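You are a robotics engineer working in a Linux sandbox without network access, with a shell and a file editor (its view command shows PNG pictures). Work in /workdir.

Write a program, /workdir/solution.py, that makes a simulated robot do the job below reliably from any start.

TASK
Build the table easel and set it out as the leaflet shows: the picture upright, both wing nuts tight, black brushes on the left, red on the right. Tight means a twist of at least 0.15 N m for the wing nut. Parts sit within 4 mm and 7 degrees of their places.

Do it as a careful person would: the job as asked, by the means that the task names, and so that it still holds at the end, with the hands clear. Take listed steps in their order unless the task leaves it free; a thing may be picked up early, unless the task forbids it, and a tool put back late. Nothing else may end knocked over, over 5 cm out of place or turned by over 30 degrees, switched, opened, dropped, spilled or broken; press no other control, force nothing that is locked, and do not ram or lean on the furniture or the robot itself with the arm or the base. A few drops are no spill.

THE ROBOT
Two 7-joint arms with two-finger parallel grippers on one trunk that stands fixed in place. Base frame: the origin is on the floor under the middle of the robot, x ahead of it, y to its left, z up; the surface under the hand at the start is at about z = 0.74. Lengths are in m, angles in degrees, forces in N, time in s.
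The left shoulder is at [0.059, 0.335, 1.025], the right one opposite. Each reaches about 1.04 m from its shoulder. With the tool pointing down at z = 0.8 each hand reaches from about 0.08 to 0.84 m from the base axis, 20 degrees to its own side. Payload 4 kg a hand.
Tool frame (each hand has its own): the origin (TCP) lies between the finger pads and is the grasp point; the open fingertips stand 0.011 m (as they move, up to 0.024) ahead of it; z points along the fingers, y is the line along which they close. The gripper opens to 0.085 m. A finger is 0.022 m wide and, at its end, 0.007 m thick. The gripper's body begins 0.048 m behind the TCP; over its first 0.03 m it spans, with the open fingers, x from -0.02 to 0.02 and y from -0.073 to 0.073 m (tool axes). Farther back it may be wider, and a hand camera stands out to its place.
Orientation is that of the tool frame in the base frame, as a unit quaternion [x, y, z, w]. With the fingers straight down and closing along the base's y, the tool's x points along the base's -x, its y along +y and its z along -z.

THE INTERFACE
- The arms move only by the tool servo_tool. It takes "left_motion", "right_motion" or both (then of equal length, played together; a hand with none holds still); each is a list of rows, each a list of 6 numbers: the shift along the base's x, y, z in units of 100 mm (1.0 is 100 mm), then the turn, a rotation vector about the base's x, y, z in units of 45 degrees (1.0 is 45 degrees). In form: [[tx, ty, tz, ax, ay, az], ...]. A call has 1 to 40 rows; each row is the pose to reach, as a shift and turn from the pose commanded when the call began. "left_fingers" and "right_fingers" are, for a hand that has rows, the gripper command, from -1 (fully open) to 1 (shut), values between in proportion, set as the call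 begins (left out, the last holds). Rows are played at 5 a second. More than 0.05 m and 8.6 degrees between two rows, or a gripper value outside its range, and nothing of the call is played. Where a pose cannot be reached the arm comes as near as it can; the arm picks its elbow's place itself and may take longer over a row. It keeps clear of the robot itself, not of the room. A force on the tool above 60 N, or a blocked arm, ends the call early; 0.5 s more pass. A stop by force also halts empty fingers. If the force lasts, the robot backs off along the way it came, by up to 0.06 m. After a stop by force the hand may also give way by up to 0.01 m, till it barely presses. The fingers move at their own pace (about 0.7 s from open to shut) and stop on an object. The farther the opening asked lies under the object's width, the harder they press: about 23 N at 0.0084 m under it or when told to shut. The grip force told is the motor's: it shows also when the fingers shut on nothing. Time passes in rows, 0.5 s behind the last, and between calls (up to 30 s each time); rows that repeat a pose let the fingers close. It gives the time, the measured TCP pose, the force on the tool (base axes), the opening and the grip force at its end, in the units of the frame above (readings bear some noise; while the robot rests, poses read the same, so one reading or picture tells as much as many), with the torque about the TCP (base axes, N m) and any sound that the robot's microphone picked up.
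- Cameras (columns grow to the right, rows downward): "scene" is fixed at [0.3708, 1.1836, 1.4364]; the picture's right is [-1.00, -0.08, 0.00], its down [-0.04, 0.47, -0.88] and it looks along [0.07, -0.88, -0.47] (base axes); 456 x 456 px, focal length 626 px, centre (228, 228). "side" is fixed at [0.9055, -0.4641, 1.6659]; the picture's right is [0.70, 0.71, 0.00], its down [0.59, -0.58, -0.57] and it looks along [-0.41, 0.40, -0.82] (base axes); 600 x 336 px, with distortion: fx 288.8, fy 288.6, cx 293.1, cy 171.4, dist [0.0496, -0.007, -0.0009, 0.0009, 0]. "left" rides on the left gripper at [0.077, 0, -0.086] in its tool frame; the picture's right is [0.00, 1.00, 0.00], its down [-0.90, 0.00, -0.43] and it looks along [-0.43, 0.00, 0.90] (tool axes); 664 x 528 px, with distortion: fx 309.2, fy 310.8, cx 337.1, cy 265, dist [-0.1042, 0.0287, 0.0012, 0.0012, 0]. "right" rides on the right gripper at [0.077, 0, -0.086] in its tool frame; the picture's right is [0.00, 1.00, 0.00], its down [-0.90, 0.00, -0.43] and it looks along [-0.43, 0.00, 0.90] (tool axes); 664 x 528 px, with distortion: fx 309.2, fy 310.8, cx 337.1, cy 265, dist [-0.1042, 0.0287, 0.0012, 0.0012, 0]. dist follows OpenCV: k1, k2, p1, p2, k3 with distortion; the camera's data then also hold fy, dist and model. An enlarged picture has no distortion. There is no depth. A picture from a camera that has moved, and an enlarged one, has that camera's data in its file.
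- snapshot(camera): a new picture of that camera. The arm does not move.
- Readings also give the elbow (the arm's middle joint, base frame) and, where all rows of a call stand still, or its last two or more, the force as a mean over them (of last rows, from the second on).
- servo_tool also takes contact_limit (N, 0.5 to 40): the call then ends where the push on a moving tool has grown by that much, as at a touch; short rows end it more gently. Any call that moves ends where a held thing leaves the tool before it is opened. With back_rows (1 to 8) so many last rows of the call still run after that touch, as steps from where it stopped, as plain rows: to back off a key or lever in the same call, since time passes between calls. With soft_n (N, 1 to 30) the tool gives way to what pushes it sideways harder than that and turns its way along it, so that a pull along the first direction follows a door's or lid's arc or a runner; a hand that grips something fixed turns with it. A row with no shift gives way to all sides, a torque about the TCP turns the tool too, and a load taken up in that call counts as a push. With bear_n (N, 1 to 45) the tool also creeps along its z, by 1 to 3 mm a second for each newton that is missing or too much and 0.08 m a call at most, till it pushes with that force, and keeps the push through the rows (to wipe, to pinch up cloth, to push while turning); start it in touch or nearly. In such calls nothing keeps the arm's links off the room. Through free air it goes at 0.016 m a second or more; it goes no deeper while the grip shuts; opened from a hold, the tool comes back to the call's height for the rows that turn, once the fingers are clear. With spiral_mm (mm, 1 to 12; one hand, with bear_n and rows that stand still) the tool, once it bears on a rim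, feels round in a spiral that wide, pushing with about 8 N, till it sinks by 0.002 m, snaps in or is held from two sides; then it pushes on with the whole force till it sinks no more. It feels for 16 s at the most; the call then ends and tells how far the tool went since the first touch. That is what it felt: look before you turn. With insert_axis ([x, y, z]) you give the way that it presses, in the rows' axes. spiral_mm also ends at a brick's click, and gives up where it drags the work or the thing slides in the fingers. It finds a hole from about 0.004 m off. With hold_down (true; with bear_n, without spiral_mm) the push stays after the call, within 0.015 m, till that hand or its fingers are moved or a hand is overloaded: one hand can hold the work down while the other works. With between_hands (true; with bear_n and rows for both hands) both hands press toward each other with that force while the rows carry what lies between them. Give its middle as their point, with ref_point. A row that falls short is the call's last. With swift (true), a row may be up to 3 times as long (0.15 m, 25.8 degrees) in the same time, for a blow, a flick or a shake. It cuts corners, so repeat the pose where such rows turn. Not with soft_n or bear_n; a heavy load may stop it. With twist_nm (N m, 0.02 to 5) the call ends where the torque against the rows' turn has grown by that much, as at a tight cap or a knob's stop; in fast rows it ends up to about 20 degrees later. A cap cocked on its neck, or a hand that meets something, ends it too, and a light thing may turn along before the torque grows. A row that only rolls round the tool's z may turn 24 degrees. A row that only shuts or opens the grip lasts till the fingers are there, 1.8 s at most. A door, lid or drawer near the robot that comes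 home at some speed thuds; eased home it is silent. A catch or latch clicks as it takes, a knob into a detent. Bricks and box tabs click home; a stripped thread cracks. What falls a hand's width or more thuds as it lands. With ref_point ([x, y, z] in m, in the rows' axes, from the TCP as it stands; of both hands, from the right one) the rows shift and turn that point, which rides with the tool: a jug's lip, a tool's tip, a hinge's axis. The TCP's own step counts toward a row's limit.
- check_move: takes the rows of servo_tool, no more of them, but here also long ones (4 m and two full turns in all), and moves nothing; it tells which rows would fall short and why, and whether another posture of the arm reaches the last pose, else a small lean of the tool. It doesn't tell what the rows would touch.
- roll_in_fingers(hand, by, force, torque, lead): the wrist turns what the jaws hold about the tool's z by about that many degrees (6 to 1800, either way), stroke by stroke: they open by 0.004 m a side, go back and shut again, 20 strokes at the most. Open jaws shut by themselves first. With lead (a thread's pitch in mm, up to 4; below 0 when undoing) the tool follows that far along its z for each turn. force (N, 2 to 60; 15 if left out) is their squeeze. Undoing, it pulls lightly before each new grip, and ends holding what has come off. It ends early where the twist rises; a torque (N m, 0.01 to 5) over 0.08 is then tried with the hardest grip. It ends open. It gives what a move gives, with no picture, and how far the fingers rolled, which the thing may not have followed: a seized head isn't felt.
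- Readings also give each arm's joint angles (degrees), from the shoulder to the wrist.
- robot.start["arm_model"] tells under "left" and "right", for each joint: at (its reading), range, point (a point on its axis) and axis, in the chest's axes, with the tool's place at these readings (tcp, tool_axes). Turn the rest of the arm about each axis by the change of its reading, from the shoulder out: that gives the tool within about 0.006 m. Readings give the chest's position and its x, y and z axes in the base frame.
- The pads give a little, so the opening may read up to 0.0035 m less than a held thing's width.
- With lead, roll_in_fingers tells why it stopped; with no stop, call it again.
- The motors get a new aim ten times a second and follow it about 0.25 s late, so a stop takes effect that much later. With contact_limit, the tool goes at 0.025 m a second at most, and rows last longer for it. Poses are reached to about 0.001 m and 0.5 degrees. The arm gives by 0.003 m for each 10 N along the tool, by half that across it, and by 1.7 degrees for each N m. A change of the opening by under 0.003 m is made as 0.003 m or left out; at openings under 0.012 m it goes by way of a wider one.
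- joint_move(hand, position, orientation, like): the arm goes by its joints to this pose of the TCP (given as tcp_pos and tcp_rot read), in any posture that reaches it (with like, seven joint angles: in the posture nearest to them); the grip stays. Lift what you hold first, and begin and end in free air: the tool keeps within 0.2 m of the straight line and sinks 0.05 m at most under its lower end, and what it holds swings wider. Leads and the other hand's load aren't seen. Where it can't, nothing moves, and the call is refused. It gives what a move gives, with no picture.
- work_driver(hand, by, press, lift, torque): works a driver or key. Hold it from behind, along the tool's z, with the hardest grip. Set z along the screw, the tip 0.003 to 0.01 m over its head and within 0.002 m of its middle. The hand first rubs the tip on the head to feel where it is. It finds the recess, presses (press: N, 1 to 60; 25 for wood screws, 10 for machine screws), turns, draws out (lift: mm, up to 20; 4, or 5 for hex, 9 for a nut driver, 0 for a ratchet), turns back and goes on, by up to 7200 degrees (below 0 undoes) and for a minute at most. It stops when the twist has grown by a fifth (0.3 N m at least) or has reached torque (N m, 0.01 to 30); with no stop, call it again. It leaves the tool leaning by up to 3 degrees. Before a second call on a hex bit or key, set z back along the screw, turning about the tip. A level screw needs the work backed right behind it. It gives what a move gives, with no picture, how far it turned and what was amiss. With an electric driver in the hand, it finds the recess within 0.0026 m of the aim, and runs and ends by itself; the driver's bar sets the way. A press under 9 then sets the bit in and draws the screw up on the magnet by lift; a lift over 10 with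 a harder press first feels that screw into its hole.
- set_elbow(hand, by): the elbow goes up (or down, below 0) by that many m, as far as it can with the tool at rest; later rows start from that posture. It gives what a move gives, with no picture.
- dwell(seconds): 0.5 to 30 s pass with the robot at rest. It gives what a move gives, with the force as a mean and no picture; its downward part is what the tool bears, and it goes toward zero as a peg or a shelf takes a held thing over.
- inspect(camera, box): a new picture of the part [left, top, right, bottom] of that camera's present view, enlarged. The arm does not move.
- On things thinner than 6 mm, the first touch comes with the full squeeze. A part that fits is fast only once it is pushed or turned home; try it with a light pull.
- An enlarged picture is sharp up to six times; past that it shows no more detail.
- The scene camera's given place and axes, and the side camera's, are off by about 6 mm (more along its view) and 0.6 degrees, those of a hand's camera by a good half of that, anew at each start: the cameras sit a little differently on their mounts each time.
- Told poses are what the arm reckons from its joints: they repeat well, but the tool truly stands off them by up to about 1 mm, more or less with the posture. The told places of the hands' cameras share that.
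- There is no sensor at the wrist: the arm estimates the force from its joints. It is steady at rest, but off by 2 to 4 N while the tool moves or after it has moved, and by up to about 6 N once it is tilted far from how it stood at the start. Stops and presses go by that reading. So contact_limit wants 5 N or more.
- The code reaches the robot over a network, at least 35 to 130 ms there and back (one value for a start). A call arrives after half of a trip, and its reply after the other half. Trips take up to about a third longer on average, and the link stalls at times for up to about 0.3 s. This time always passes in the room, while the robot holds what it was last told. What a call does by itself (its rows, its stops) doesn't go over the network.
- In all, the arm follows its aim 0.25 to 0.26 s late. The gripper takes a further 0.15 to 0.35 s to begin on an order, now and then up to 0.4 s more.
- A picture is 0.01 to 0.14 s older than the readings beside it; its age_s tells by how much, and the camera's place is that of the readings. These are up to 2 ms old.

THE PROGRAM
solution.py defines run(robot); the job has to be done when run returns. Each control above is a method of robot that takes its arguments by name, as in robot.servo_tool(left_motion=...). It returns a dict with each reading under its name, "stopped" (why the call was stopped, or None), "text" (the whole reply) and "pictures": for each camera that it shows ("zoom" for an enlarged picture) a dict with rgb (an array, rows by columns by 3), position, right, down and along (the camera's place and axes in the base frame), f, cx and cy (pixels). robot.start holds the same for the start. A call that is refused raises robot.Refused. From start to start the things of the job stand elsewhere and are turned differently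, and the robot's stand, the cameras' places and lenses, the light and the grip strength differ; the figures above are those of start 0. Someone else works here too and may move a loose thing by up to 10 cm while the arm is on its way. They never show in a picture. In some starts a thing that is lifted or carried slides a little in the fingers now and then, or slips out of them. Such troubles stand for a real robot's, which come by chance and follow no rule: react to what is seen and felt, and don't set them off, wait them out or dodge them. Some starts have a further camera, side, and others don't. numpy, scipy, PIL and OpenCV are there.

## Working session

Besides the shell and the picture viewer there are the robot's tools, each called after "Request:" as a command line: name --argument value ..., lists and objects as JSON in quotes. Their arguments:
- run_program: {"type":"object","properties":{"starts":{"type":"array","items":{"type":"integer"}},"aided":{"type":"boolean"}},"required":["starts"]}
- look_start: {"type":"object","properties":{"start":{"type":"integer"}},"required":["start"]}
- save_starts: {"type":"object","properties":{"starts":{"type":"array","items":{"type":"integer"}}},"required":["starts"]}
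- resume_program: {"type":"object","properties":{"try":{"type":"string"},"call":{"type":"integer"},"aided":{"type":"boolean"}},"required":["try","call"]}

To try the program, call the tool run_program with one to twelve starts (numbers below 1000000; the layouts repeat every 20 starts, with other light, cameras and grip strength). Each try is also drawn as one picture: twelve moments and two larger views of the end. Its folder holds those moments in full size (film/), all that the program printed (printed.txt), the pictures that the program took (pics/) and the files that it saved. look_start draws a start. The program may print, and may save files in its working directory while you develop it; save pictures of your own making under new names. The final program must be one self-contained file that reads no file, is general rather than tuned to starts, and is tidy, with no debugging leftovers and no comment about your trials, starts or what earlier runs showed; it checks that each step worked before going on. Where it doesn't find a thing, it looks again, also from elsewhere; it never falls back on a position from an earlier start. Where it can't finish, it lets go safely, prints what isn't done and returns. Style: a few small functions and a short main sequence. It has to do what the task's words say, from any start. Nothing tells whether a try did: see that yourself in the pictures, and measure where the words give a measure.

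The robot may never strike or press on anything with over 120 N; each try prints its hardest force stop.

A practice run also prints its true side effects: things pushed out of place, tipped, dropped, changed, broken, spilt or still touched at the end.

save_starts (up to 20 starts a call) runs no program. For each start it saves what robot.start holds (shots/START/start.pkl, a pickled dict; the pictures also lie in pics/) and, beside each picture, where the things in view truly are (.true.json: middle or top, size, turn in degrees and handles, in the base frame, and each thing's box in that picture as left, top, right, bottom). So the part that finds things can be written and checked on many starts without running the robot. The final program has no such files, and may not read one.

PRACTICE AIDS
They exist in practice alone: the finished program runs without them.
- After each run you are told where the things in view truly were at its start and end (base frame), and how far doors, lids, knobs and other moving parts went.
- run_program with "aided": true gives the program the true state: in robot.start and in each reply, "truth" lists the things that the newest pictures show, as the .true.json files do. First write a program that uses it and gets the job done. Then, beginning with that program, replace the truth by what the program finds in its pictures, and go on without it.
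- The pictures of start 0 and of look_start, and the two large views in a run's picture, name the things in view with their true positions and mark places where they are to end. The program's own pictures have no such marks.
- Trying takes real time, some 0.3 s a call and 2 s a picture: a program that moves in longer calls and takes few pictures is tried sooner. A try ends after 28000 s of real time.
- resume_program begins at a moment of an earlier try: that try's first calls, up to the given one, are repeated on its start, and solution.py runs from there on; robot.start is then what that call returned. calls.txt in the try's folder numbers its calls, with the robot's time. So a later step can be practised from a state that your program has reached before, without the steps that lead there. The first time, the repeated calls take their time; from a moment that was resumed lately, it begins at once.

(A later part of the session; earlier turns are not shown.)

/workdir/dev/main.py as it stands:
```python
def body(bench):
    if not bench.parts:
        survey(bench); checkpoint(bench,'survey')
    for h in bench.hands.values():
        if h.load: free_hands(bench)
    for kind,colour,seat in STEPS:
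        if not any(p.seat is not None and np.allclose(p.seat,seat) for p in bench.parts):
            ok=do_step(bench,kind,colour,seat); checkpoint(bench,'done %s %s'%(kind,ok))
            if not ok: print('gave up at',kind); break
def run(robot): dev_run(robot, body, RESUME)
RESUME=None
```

```bash
cd /workdir; ls; ls dev; wc -l dev/*.py; cat dev/build.sh; cat dev/a_geometry.py dev/b_view.py
```

```text
dev
pics
runs
shots
solution.py
start0
a_geometry.py
b_view.py
build.sh
c_kin.py
d_parts.py
devtail.py
dim_base.py
dim_left.py
dim_right.py
e_hand.py
f_survey.py
fake.py
g_grips.py
grip.pkl
h_seeing.py
i_handling.py
j_nuts.py
k_job.py
kin.py
lib0.py
log.sh
m1.py
main.py
main_full.py
mont.py
mounts0.pkl
offsim.py
plantest.py
show.py
sub.py
survey0.pkl
tools.py
x1.py
x2.py
x3.py
   243 dev/a_geometry.py
   209 dev/b_view.py
   112 dev/c_kin.py
   188 dev/d_parts.py
    72 dev/devtail.py
    26 dev/dim_base.py
    33 dev/dim_left.py
    31 dev/dim_right.py
   348 dev/e_hand.py
   240 dev/f_survey.py
    40 dev/fake.py
   226 dev/g_grips.py
   114 dev/h_seeing.py
   255 dev/i_handling.py
   140 dev/j_nuts.py
    85 dev/k_job.py
    16 dev/kin.py
    49 dev/lib0.py
    17 dev/m1.py
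    11 dev/main.py
    11 dev/main_full.py
    14 dev/mont.py
    44 dev/offsim.py
    28 dev/plantest.py
    21 dev/show.py
     4 dev/sub.py
   107 dev/tools.py
    28 dev/x1.py
    33 dev/x2.py
    14 dev/x3.py
  2759 total
#!/bin/bash
# dev build: sources + tracing harness + the given main
cd /workdir; cat dev/[a-z]_*.py dev/devtail.py ${1:-dev/main.py} > solution.py; python3 -c "import ast;ast.parse(open('solution.py').read())"; python3 -m pyflakes solution.py 2>/dev/null | grep -v "imported but\|redefinition" | head
import copy
import functools
import itertools
import types

import cv2
import numpy as np
from scipy.spatial.transform import Rotation

# ----------------------------------------------------------------------------------------------
# Poses: 4 x 4 matrices. Lengths in m, angles in degrees.
# ----------------------------------------------------------------------------------------------
MM = 0.001
X, Y, Z = np.eye(3)
inv = np.linalg.inv
NO_BOXES = np.zeros((0, 4, 4))      # a box is the matrix that maps the cube from -1 to 1 onto it


def shift(x=0.0, y=0.0, z=0.0):
    pose = np.eye(4)
    pose[:3, 3] = x, y, z
    return pose


def turn(vector):
    pose = np.eye(4)
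    pose[:3, :3] = cv2.Rodrigues(np.radians(np.asarray(vector, float)))[0]
    return pose


def rx(angle):
    return turn(X * angle)


def ry(angle):
    return turn(Y * angle)


def rz(angle):
    return turn(Z * angle)


def nudge(six):
    """A small pose from three shifts in mm and three turns in degrees."""
    pose = turn(six[3:])
    pose[:3, 3] = np.asarray(six[:3]) * MM
    return pose


def place_of(pose):
    return pose[:3, 3].copy()


def turn_of(pose):
    return Rotation.from_matrix(pose[:3, :3]).as_rotvec(degrees=True)


def yaw_of(pose):
    return np.degrees(np.arctan2(pose[1, 0] - pose[0, 1], pose[0, 0] + pose[1, 1]))


def apart(a, b):
    """Distance and angle between two poses."""
    return np.linalg.norm(a[:3, 3] - b[:3, 3]), np.linalg.norm(turn_of(inv(a) @ b))


def moved(pose, by):
    """The pose shifted along the base frame's axes."""
    return shift(*by) @ pose


def line(a, b, step, angle=8.0):
    """Poses on the straight way from a to b, b included, no farther apart than a step and an angle."""
    distance, twist = apart(a, b)
    count = int(max(1, np.ceil(distance / step - 1e-6), np.ceil(twist / angle - 1e-6)))
    way, axis = place_of(b) - place_of(a), turn_of(inv(a) @ b)
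    return [moved(a, way * part) @ turn(axis * part) for part in np.arange(1, count + 1) / count]


def path_through(poses, step, angle=8.0):
    return [poses[0]] + [pose for a, b in zip(poses, poses[1:]) for pose in line(a, b, step, angle)]


def length_of(poses):
    return sum(np.linalg.norm(place_of(a) - place_of(b)) for a, b in zip(poses, poses[1:]))


def pointing(yaw, tilt):
    """The tool pointing down, its camera toward the robot, then leant to the camera's side and turned."""
    return rz(yaw) @ ry(180 - tilt)


def carry(pose, points):
    return np.asarray(points) @ pose[:3, :3].T + pose[:3, 3]


def around(pose, radius):
    return carry(pose, radius * np.r_[np.eye(3), -np.eye(3)])


def unit(vectors):
    vectors = np.asarray(vectors, float)
    return vectors / np.maximum(np.linalg.norm(vectors, axis=-1, keepdims=True), 1e-12)


def wrap(angle):
    return (angle + 180.0) % 360.0 - 180.0


class Shape:
    """A part as the cameras and the planner know it, given in mm: sharp edges, rods and solid boxes."""

    def __init__(self, pitch=4.0):
        self.pitch = pitch
        self.edges = np.zeros((0, 4, 3))    # point, tangent, and the normals of the two faces that meet there
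        self.soft = np.zeros(0, bool)       # rounded edges, which show only as an outline
        self.rods = []
        self.boxes = NO_BOXES

    def edge(self, a, b, face, other=None, frame=np.eye(4), count=None):
        a, b = np.array(a, float), np.array(b, float)
        count = count or int(np.clip(np.linalg.norm(b - a) / self.pitch, 3, 24))
        points = (a + np.outer((np.arange(count) + 1) / (count + 1), b - a)) * MM
        return self._add(points, unit(b - a), face, face if other is None else other, frame)

    def outline(self, corners, face=Z, frame=np.eye(4), count=None):
        for a, b in zip(corners, list(corners[1:]) + [corners[0]]):
            self.edge(a, b, face, frame=frame, count=count)
        return self

    def square(self, x, y, z, side, frame=np.eye(4)):
        h = side / 2
        corners = [(x - h, y - h, z), (x + h, y - h, z), (x + h, y + h, z), (x - h, y + h, z)]
        return self.outline(corners, frame=frame, count=7)

    def ring(self, x, y, z, radius, face=Z, frame=np.eye(4), count=20, wall=False, soft=False):
        angle = (np.arange(count) + 0.5) * 2 * np.pi / count
        out = np.c_[np.cos(angle), np.sin(angle), 0 * angle]
        return self._add((out * radius + (x, y, z)) * MM, np.cross(Z, out), face, out if wall or soft else face, frame, soft)

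    def rod(self, a, b, radius, end_radius=None, count=10):
        steps = (np.arange(count) + 0.5) / count
        a, b = np.array(a, float), np.array(b, float)
        radii = radius + steps * ((end_radius or radius) - radius)
        self.rods.append(((a + np.outer(steps, b - a)) * MM, unit(b - a), radii * MM))
        return self

    def solid(self, low, high, frame=np.eye(4)):
        low, high = np.array(low, float) * MM, np.array(high, float) * MM
        self.boxes = np.concatenate([self.boxes, [frame @ shift(*(low + high) / 2) @ np.diag([*(high - low) / 2, 1])]])
        return self

    def block(self, low, high, frame=np.eye(4), foot=False):
        """A solid box with its edges; those of its underside only with foot."""
        ends = np.array([low, high], float)
        for along in range(3):
            i, j = (along + 1) % 3, (along + 2) % 3
            for side_i, side_j in ((0, 0), (0, 1), (1, 0), (1, 1)):
                a = ends[0].copy()
                a[i], a[j] = ends[side_i, i], ends[side_j, j]
                b = a.copy()
                b[along] = ends[1, along]
                if foot or b[2] > ends[0, 2]:
                    faces = np.eye(3)[i] * (2 * side_i - 1), np.eye(3)[j] * (2 * side_j - 1)
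                    self.edge(a, b, *faces, frame=frame)
        return self.solid(low, high, frame)

    def include(self, other, frame):
        """Takes in another shape that stands at that pose."""
        self._add(*other.edges.transpose(1, 0, 2), frame, other.soft)
        self.rods += [(carry(frame, middles), frame[:3, :3] @ axis, radii) for middles, axis, radii in other.rods]
        self.boxes = np.concatenate([self.boxes, frame @ other.boxes])
        return self

    def within(self, radius):
        """Leaves out the edges and rods that are farther than that from the origin."""
        near = np.linalg.norm(self.edges[:, 0], axis=1) < radius
        self.edges, self.soft = self.edges[near], self.soft[near]
        self.rods = [rod for rod in self.rods if np.linalg.norm(rod[0], axis=1).min() < radius]
        return self

    def _add(self, points, tangent, face, other, frame, soft=False):
        rows = np.stack([np.broadcast_to(v, points.shape) for v in (points, tangent, face, other)], 1)
        rows = rows @ frame[:3, :3].T
        rows[:, 0] += frame[:3, 3]
        self.edges = np.concatenate([self.edges, rows])
        self.soft = np.concatenate([self.soft, np.broadcast_to(soft, len(rows))])
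        return self

    def contour(self, eye):
        """Points and tangents of the edges and rod outlines, and which of them face an eye at that place."""
        points, tangents = [self.edges[:, 0]], [self.edges[:, 1]]
        sight = unit(eye - points[0])
        faces = np.einsum('ij,ikj->ik', sight, self.edges[:, 2:]) > 0.08
        facing = [faces.any(axis=1) & ~(self.soft & faces.all(axis=1))]
        for middles, axis, radii in self.rods:
            sight = eye - middles
            sight -= np.outer(sight @ axis, axis)
            sine = np.minimum(radii / np.maximum(np.linalg.norm(sight, axis=1), 1e-9), 1)[:, None]
            for side in (-1, 1):
                out = unit(sight) * sine + side * np.cross(axis, unit(sight)) * np.sqrt(1 - sine ** 2)
                points.append(middles + out * radii[:, None])
                tangents.append(np.broadcast_to(axis, middles.shape))
                facing.append(sine[:, 0] < 0.5)
        return np.concatenate(points), np.concatenate(tangents), np.concatenate(facing)


def corners_of(boxes):
    cube = np.array([(x, y, z, 1) for x in (-1, 1) for y in (-1, 1) for z in (-1, 1)])
    return np.einsum('mij,nj->mni', boxes[:, :3], cube).reshape(-1, 3)


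def hidden(eye, points, boxes):
    """Which of the points lie behind one of the boxes, seen from the eye."""
    local = inv(boxes)
    start = (local[:, :3, :3] @ eye + local[:, :3, 3])[:, :, None]
    way = local[:, :3, :3] @ (points - eye).T
    way[np.abs(way) < 1e-9] = 1e-9
    half = 1 - 0.3 * MM / np.linalg.norm(boxes[:, :3, :3], axis=1)[:, :, None]
    middle, width = -start / way, half / np.abs(way)
    enter, leave = (middle - width).max(axis=1), (middle + width).min(axis=1)
    return ((enter < leave) & (enter > 0) & (enter < 0.995)).any(axis=0)


def clearance(some, others, enough=0.03):
    """The least gap between two sets of boxes, below 0 where they overlap, and no more than enough."""
    reach = [np.abs(boxes[:, :3, :3]).sum(axis=2) for boxes in (some, others)]
    between = others[None, :, :3, 3] - some[:, None, :3, 3]
    i, j = np.nonzero((np.abs(between) < reach[0][:, None] + reach[1][None] + enough).all(axis=2))
    a, b = some[i, :3, :3].transpose(0, 2, 1), others[j, :3, :3].transpose(0, 2, 1)
    axes = unit(np.concatenate([a, b, np.cross(a[:, :, None], b[:, None]).reshape(-1, 9, 3) + 1e-11], axis=1))
    widths = np.abs(axes @ np.concatenate([a, b], axis=1).transpose(0, 2, 1)).sum(axis=2)
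    return (np.abs(np.einsum('nkj,nj->nk', axes, between[i, j])) - widths).max(axis=1).min(initial=enough)


def distance_to(boxes, points):
    """How far each point lies from the nearest of the boxes."""
    nearest = np.full(len(points), np.inf)
    for box in boxes:
        half = np.linalg.norm(box[:3, :3], axis=0)
        outside = np.maximum(np.abs((points - box[:3, 3]) @ (box[:3, :3] / half)) - half, 0)
        nearest = np.minimum(nearest, np.linalg.norm(outside, axis=1))
    return nearest
# ----------------------------------------------------------------------------------------------
# Pictures, and fitting shapes to the edges in them
# ----------------------------------------------------------------------------------------------
class View:
    """A picture with its lens. mount holds the correction of its camera's told pose."""

    def __init__(self, picture, mount, screens=NO_BOXES):
        self.rgb = np.asarray(picture['rgb'])
        self.size = self.rgb.shape[1::-1]
        self.focal = np.array([picture['f'], picture.get('fy', picture['f'])])
        self.centre = np.array([picture['cx'], picture['cy']]) - 0.5
        self.dist = np.array(picture.get('dist', np.zeros(5)), float)
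        self.told = shift(*picture['position'])
        axes = np.array([picture[key] for key in ('right', 'down', 'along')], float).T
        self.told[:3, :3] = Rotation.from_matrix(axes).as_matrix()
        self.mount = mount
        self.screens = screens
        self.tone = cv2.GaussianBlur(np.log(self.rgb.astype(np.float32) + 25), (0, 0), 0.8)

    @property
    def pose(self):
        return self.told @ nudge(self.mount)

    def grey(self):
        """The colour that most of the picture's plain, light surfaces have."""
        colours = self.rgb[::4, ::4].reshape(-1, 3) + 4.0
        plain = (colours.max(axis=1) < 1.3 * colours.min(axis=1)) & (colours.min(axis=1) > 60)
        return np.median(colours[plain] if plain.any() else colours, axis=0)

    def project(self, points):
        """Pixels of points of the base frame; far outside the picture for those behind the camera."""
        local = carry(inv(self.pose), points)
        depth = np.maximum(local[..., 2], 1e-3)
        x, y = np.clip(local[..., 0] / depth, -2, 2), np.clip(local[..., 1] / depth, -2, 2)
        k1, k2, p1, p2, k3 = self.dist
        r2 = x * x + y * y
        gain = 1 + r2 * (k1 + r2 * (k2 + r2 * k3))
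        bent = (x * gain + 2 * p1 * x * y + p2 * (r2 + 2 * x * x), y * gain + p1 * (r2 + 2 * y * y) + 2 * p2 * x * y)
        return np.stack(bent, -1) * self.focal + self.centre

    def rays(self, pixels):
        lens = np.array([[self.focal[0], 0, self.centre[0]], [0, self.focal[1], self.centre[1]], [0, 0, 1]])
        flat = cv2.undistortPoints(np.array(pixels, float).reshape(-1, 1, 2), lens, self.dist)[:, 0]
        return unit(np.c_[flat, np.ones(len(flat))] @ self.pose[:3, :3].T)

    def inside(self, pixels, border=3):
        return np.all((pixels >= border) & (pixels < np.array(self.size) - 1 - border), axis=-1)

    def sample(self, image, pixels):
        """The image's values at an array of pixels of two or three dimensions."""
        grid = np.asarray(pixels, np.float32)
        grid = grid[None] if grid.ndim == 2 else grid
        values = cv2.remap(image, grid[..., 0], grid[..., 1], cv2.INTER_LINEAR, borderMode=cv2.BORDER_REPLICATE)
        return values[0] if np.ndim(pixels) == 2 else values

    def contour(self, shape, pose, screens=NO_BOXES):
        """The shape's edge points that this view shows: points and tangents in the shape's frame."""
        eye = place_of(self.pose)
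        points, tangents, facing = shape.contour(carry(inv(pose), eye))
        world = carry(pose, points)
        index = np.flatnonzero(facing & self.inside(self.project(world)))
        index = index[~hidden(eye, world[index], np.concatenate([pose @ shape.boxes, self.screens, screens]))]
        return points[index], tangents[index]

    def trace(self, pose, points, tangents):
        """Pixels of edge points, the edges' normals in the picture, and the pixels that a mm makes there."""
        pixels = self.project(carry(pose, points))
        along = unit(self.project(carry(pose, points + 0.2 * MM * tangents)) - pixels)
        scale = self.focal[0] * MM / np.linalg.norm(carry(pose, points) - place_of(self.pose), axis=-1)
        return pixels, along[..., ::-1] * (1, -1), scale

    def find_edges(self, pixels, normals, reach):
        """Looks along each normal for the edge that is strongest and near: its offset in pixels and its strength."""
        span = int(np.ceil(np.max(reach, initial=2))) + 2
        steps = np.arange(-span, span + 0.1, 0.5)
        line = pixels[:, None] + steps[None, :, None] * normals[:, None]
        along = (normals[:, ::-1] * (1, -1))[:, None]
        profile = sum(self.sample(self.tone, line + k * along) for k in (-1.5, 0, 1.5)) / 3
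        slope = np.linalg.norm(profile[:, 4:] - profile[:, :-4], axis=2)
        steps = steps[3:-3]
        left, middle, right = slope[:, :-2], slope[:, 1:-1], slope[:, 2:]
        peak = (middle >= left) & (middle > right) & (np.abs(steps) <= reach[:, None])
        merit = peak * np.minimum(middle, 0.35) * np.exp(-0.5 * (steps / (0.7 * reach[:, None])) ** 2)
        best = np.arange(len(pixels)), merit.argmax(axis=1)
        bend = np.minimum(left[best] - 2 * middle[best] + right[best], -1e-6)
        offset = steps[best[1]] + np.clip(0.25 * (left[best] - right[best]) / bend, -0.5, 0.5)
        return offset, middle[best] * peak[best]

    def contrast(self, shape, pose, changes, blur, screens=NO_BOXES):
        """How well the picture's edges, give or take blur mm, suit the shape at each pose @ change."""
        points, tangents = self.contour(shape, pose, screens)
        if len(points) < 8:
            return np.zeros(len(changes))
        pick = np.unique(np.linspace(0, len(points) - 1, 160).astype(int))
        ends = np.stack([points[pick], points[pick] + MM * tangents[pick]])
        gap = max(1.0, blur * np.median(self.trace(pose, points, tangents)[2]))
        scores = []
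        for some in np.array_split(pose @ changes, len(changes) // 2000 + 1):
            pixels, ahead = self.project(np.einsum('mij,enj->emni', some[:, :3, :3], ends) + some[:, None, :3, 3])
            across = unit(ahead - pixels)[..., ::-1] * (gap, -gap)
            step = np.linalg.norm(self.sample(self.tone, pixels + across) - self.sample(self.tone, pixels - across), axis=2)
            scores.append((np.minimum(step, 0.45) * self.inside(pixels)).mean(axis=1))
        return np.concatenate(scores) / 0.45


def grid(*ranges):
    """Small poses: every mix of the six ranges (half width, step), as for nudge; None leaves one out."""
    axes = [np.arange(-r[0], r[0] + 1e-6, r[1]) if r else [0.0] for r in ranges + (None,) * (6 - len(ranges))]
    mixes = np.stack(np.meshgrid(*axes), -1).reshape(-1, 6)
    poses = np.tile(np.eye(4), (len(mixes), 1, 1))
    poses[:, :3, :3] = Rotation.from_rotvec(mixes[:, 3:], degrees=True).as_matrix()
    poses[:, :3, 3] = mixes[:, :3] * MM
    return poses


def candidates(views, shape, pose, changes, blur, screens=NO_BOXES, count=3):
    """The few distinct poses among pose @ changes that suit the views best, each with a score from 0 to 1."""
    scores = np.mean([view.contrast(shape, pose, changes, blur, screens) for view in views], axis=0)
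    corners = np.einsum('mij,nj->mni', changes[:, :3], np.c_[corners_of(shape.boxes[:2]), np.ones(8 * len(shape.boxes[:2]))])
    found = []
    while len(found) < count and scores.max() >= 0:
        best = scores.argmax()
        found.append((pose @ changes[best], scores[best]))
        scores[np.linalg.norm(corners - corners[best], axis=2).max(axis=1) < 2.5 * blur * MM] = -1
    return found


def search(views, shape, pose, changes, blur, screens=NO_BOXES):
    return candidates(views, shape, pose, changes, blur, screens, 1)[0]


def edge_errors(view, shape, pose, reach, screens):
    """How far the picture's edges lie off the shape's, in mm, and how that changes with its pose, the camera's and its size."""
    points, tangents = view.contour(shape, pose, screens)
    if len(points) < 2:
        return np.zeros(0), np.zeros((0, 13)), np.zeros(0), np.zeros(0, bool)
    pixels, normals, scale = view.trace(pose, points, tangents)
    offset, strength = view.find_edges(pixels, normals, np.maximum(reach * scale, 2))
    steps = [nudge(step) for step in 0.01 * np.eye(6)]
    poses = [pose @ step for step in steps] + [view.pose @ inv(step) @ inv(view.pose) @ pose for step in steps]
    middle, growth = points.mean(axis=0), 1 + 0.01 * MM / np.linalg.norm(points.std(axis=0))
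    poses.append(pose @ shift(*middle) @ np.diag([growth, growth, growth, 1]) @ shift(*-middle))
    slopes = np.stack([((view.project(carry(other, points)) - pixels) * normals).sum(axis=1) for other in poses], 1)
    return offset / scale, 100 * slopes / scale[:, None], np.hypot(0.12, 0.3 / scale), strength > 0.05


def refine(views, shape, pose, spread, reaches=(3, 2, 1, 0.7), screens=NO_BOXES, fingers=None):
    """Fits the pose to the views' edges; spread is how far off it may be, in mm and degrees, as for nudge.

    Given the shape of the fingers in the views, it fits the mount that they share too. Gives the pose and
    the share of the shape's edges that the views bear out."""
    spread = np.maximum(np.r_[spread, np.repeat((3, 0.5), 3) * bool(fingers), 0.2], 1e-3)
    total, support = np.zeros(13), 0.0
    for reach in reaches:
        found = [edge_errors(view, shape, pose @ nudge(total[:6]), reach, screens) for view in views]
        for view in views if fingers else ():
            found.append(edge_errors(view, fingers, view.told @ inv(CAMERA), reach, NO_BOXES))
            found[-1][1][:, [0, 1, 2, 3, 4, 5, 12]] = 0
        errors, slopes, noise, seen = map(np.concatenate, zip(*found))
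        if len(errors) < 6:
            return pose, 0.0
        trust = seen / noise ** 2 * min(1, 60 * len(views) / len(errors))
        step = np.zeros(13)
        for width in [0.7] * 3 + [0.3] * 5:
            weights = trust / (1 + ((errors - slopes @ step) / np.maximum(width * reach, 1.5 * noise)) ** 2) ** 2
            step = np.linalg.solve(slopes.T @ (slopes * weights[:, None]) + np.diag(spread ** -2),
                                   slopes.T @ (weights * errors) - total / spread ** 2)
        total[:12] += step[:12]
        if fingers:
            views[0].mount += step[6:12]
        support = np.mean(seen & (np.abs(errors - slopes @ step) < 0.25 + 1.5 * noise))
    return pose @ nudge(total[:6]), support


def backing(views, shape, pose, rival, screens):
    """The share of the shape's edges that the views bear out, among those that a rival pose would have elsewhere."""
    errors, slopes, noise, seen = map(np.concatenate, zip(*[edge_errors(view, shape, pose, 0.7, screens) for view in views]))
    change = inv(pose) @ rival
    telling = np.abs(slopes[:, :6] @ np.r_[place_of(change) / MM, turn_of(change)]) > 1
    return (seen & (np.abs(errors) < 0.25 + 1.5 * noise))[telling].sum() / max(telling.sum(), 10)


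def relocate(views, shape, pose, spread, changes, screens=NO_BOXES):
    """Like refine, but it also tries whether the shape has made one of the changes."""
    best, support = refine(views, shape, pose, spread, screens=screens)
    for guess, _ in candidates(views, shape, pose, changes, 1.2, screens) if support < 0.97 else ():
        other, better = refine(views, shape, guess, spread, (2, 1, 0.7), screens)
        if better > support and backing(views, shape, other, best, screens) > backing(views, shape, best, other, screens) + 0.25:
            best, support = other, better
    return best, support


def stereo(first, second):
    """The points that two views from a small step apart show sharply: rows of place, and colour over the table's grey."""
    way = carry(inv(first.pose), place_of(second.pose))
    down = unit(np.cross(Z, way))
    pixels = np.stack(np.meshgrid(np.arange(-380, 380), np.arange(-380, 380), [300]), -1)[:, :, 0]
    rays = pixels / 300 @ np.array([unit(way), down, np.cross(unit(way), down)]) @ first.pose[:3, :3].T
    spots = [view.project(place_of(view.pose) + rays) for view in (first, second)]
    tones = [view.sample(view.tone, spot) for view, spot in zip((first, second), spots)]
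    matcher = cv2.StereoSGBM_create(0, 80, 5, 600, 2400, 1, 31, 15, 80, 1, cv2.STEREO_SGBM_MODE_HH)
    shifts = matcher.compute(*[np.clip((tone - 3.2) * 104, 0, 255).astype(np.uint8) for tone in tones]) / 16
    grain = cv2.blur(np.abs(tones[0] - np.roll(tones[0], 2, axis=1)).max(axis=2), (5, 5))
    sure = (shifts > 8) & (cv2.morphologyEx(shifts, cv2.MORPH_GRADIENT, np.ones((5, 5))) < 1.2) & first.inside(spots[0], 6)
    sure &= grain > 0.06
    points = place_of(first.pose) + rays[sure] * 300 * np.linalg.norm(way) / shifts[sure][:, None]
    colours = (first.sample(first.rgb, spots[0])[sure] + 4.0) / first.grey
    return np.c_[points, colours][second.inside(second.project(points), 6) & (distance_to(first.screens, points) > 0.04)]
```

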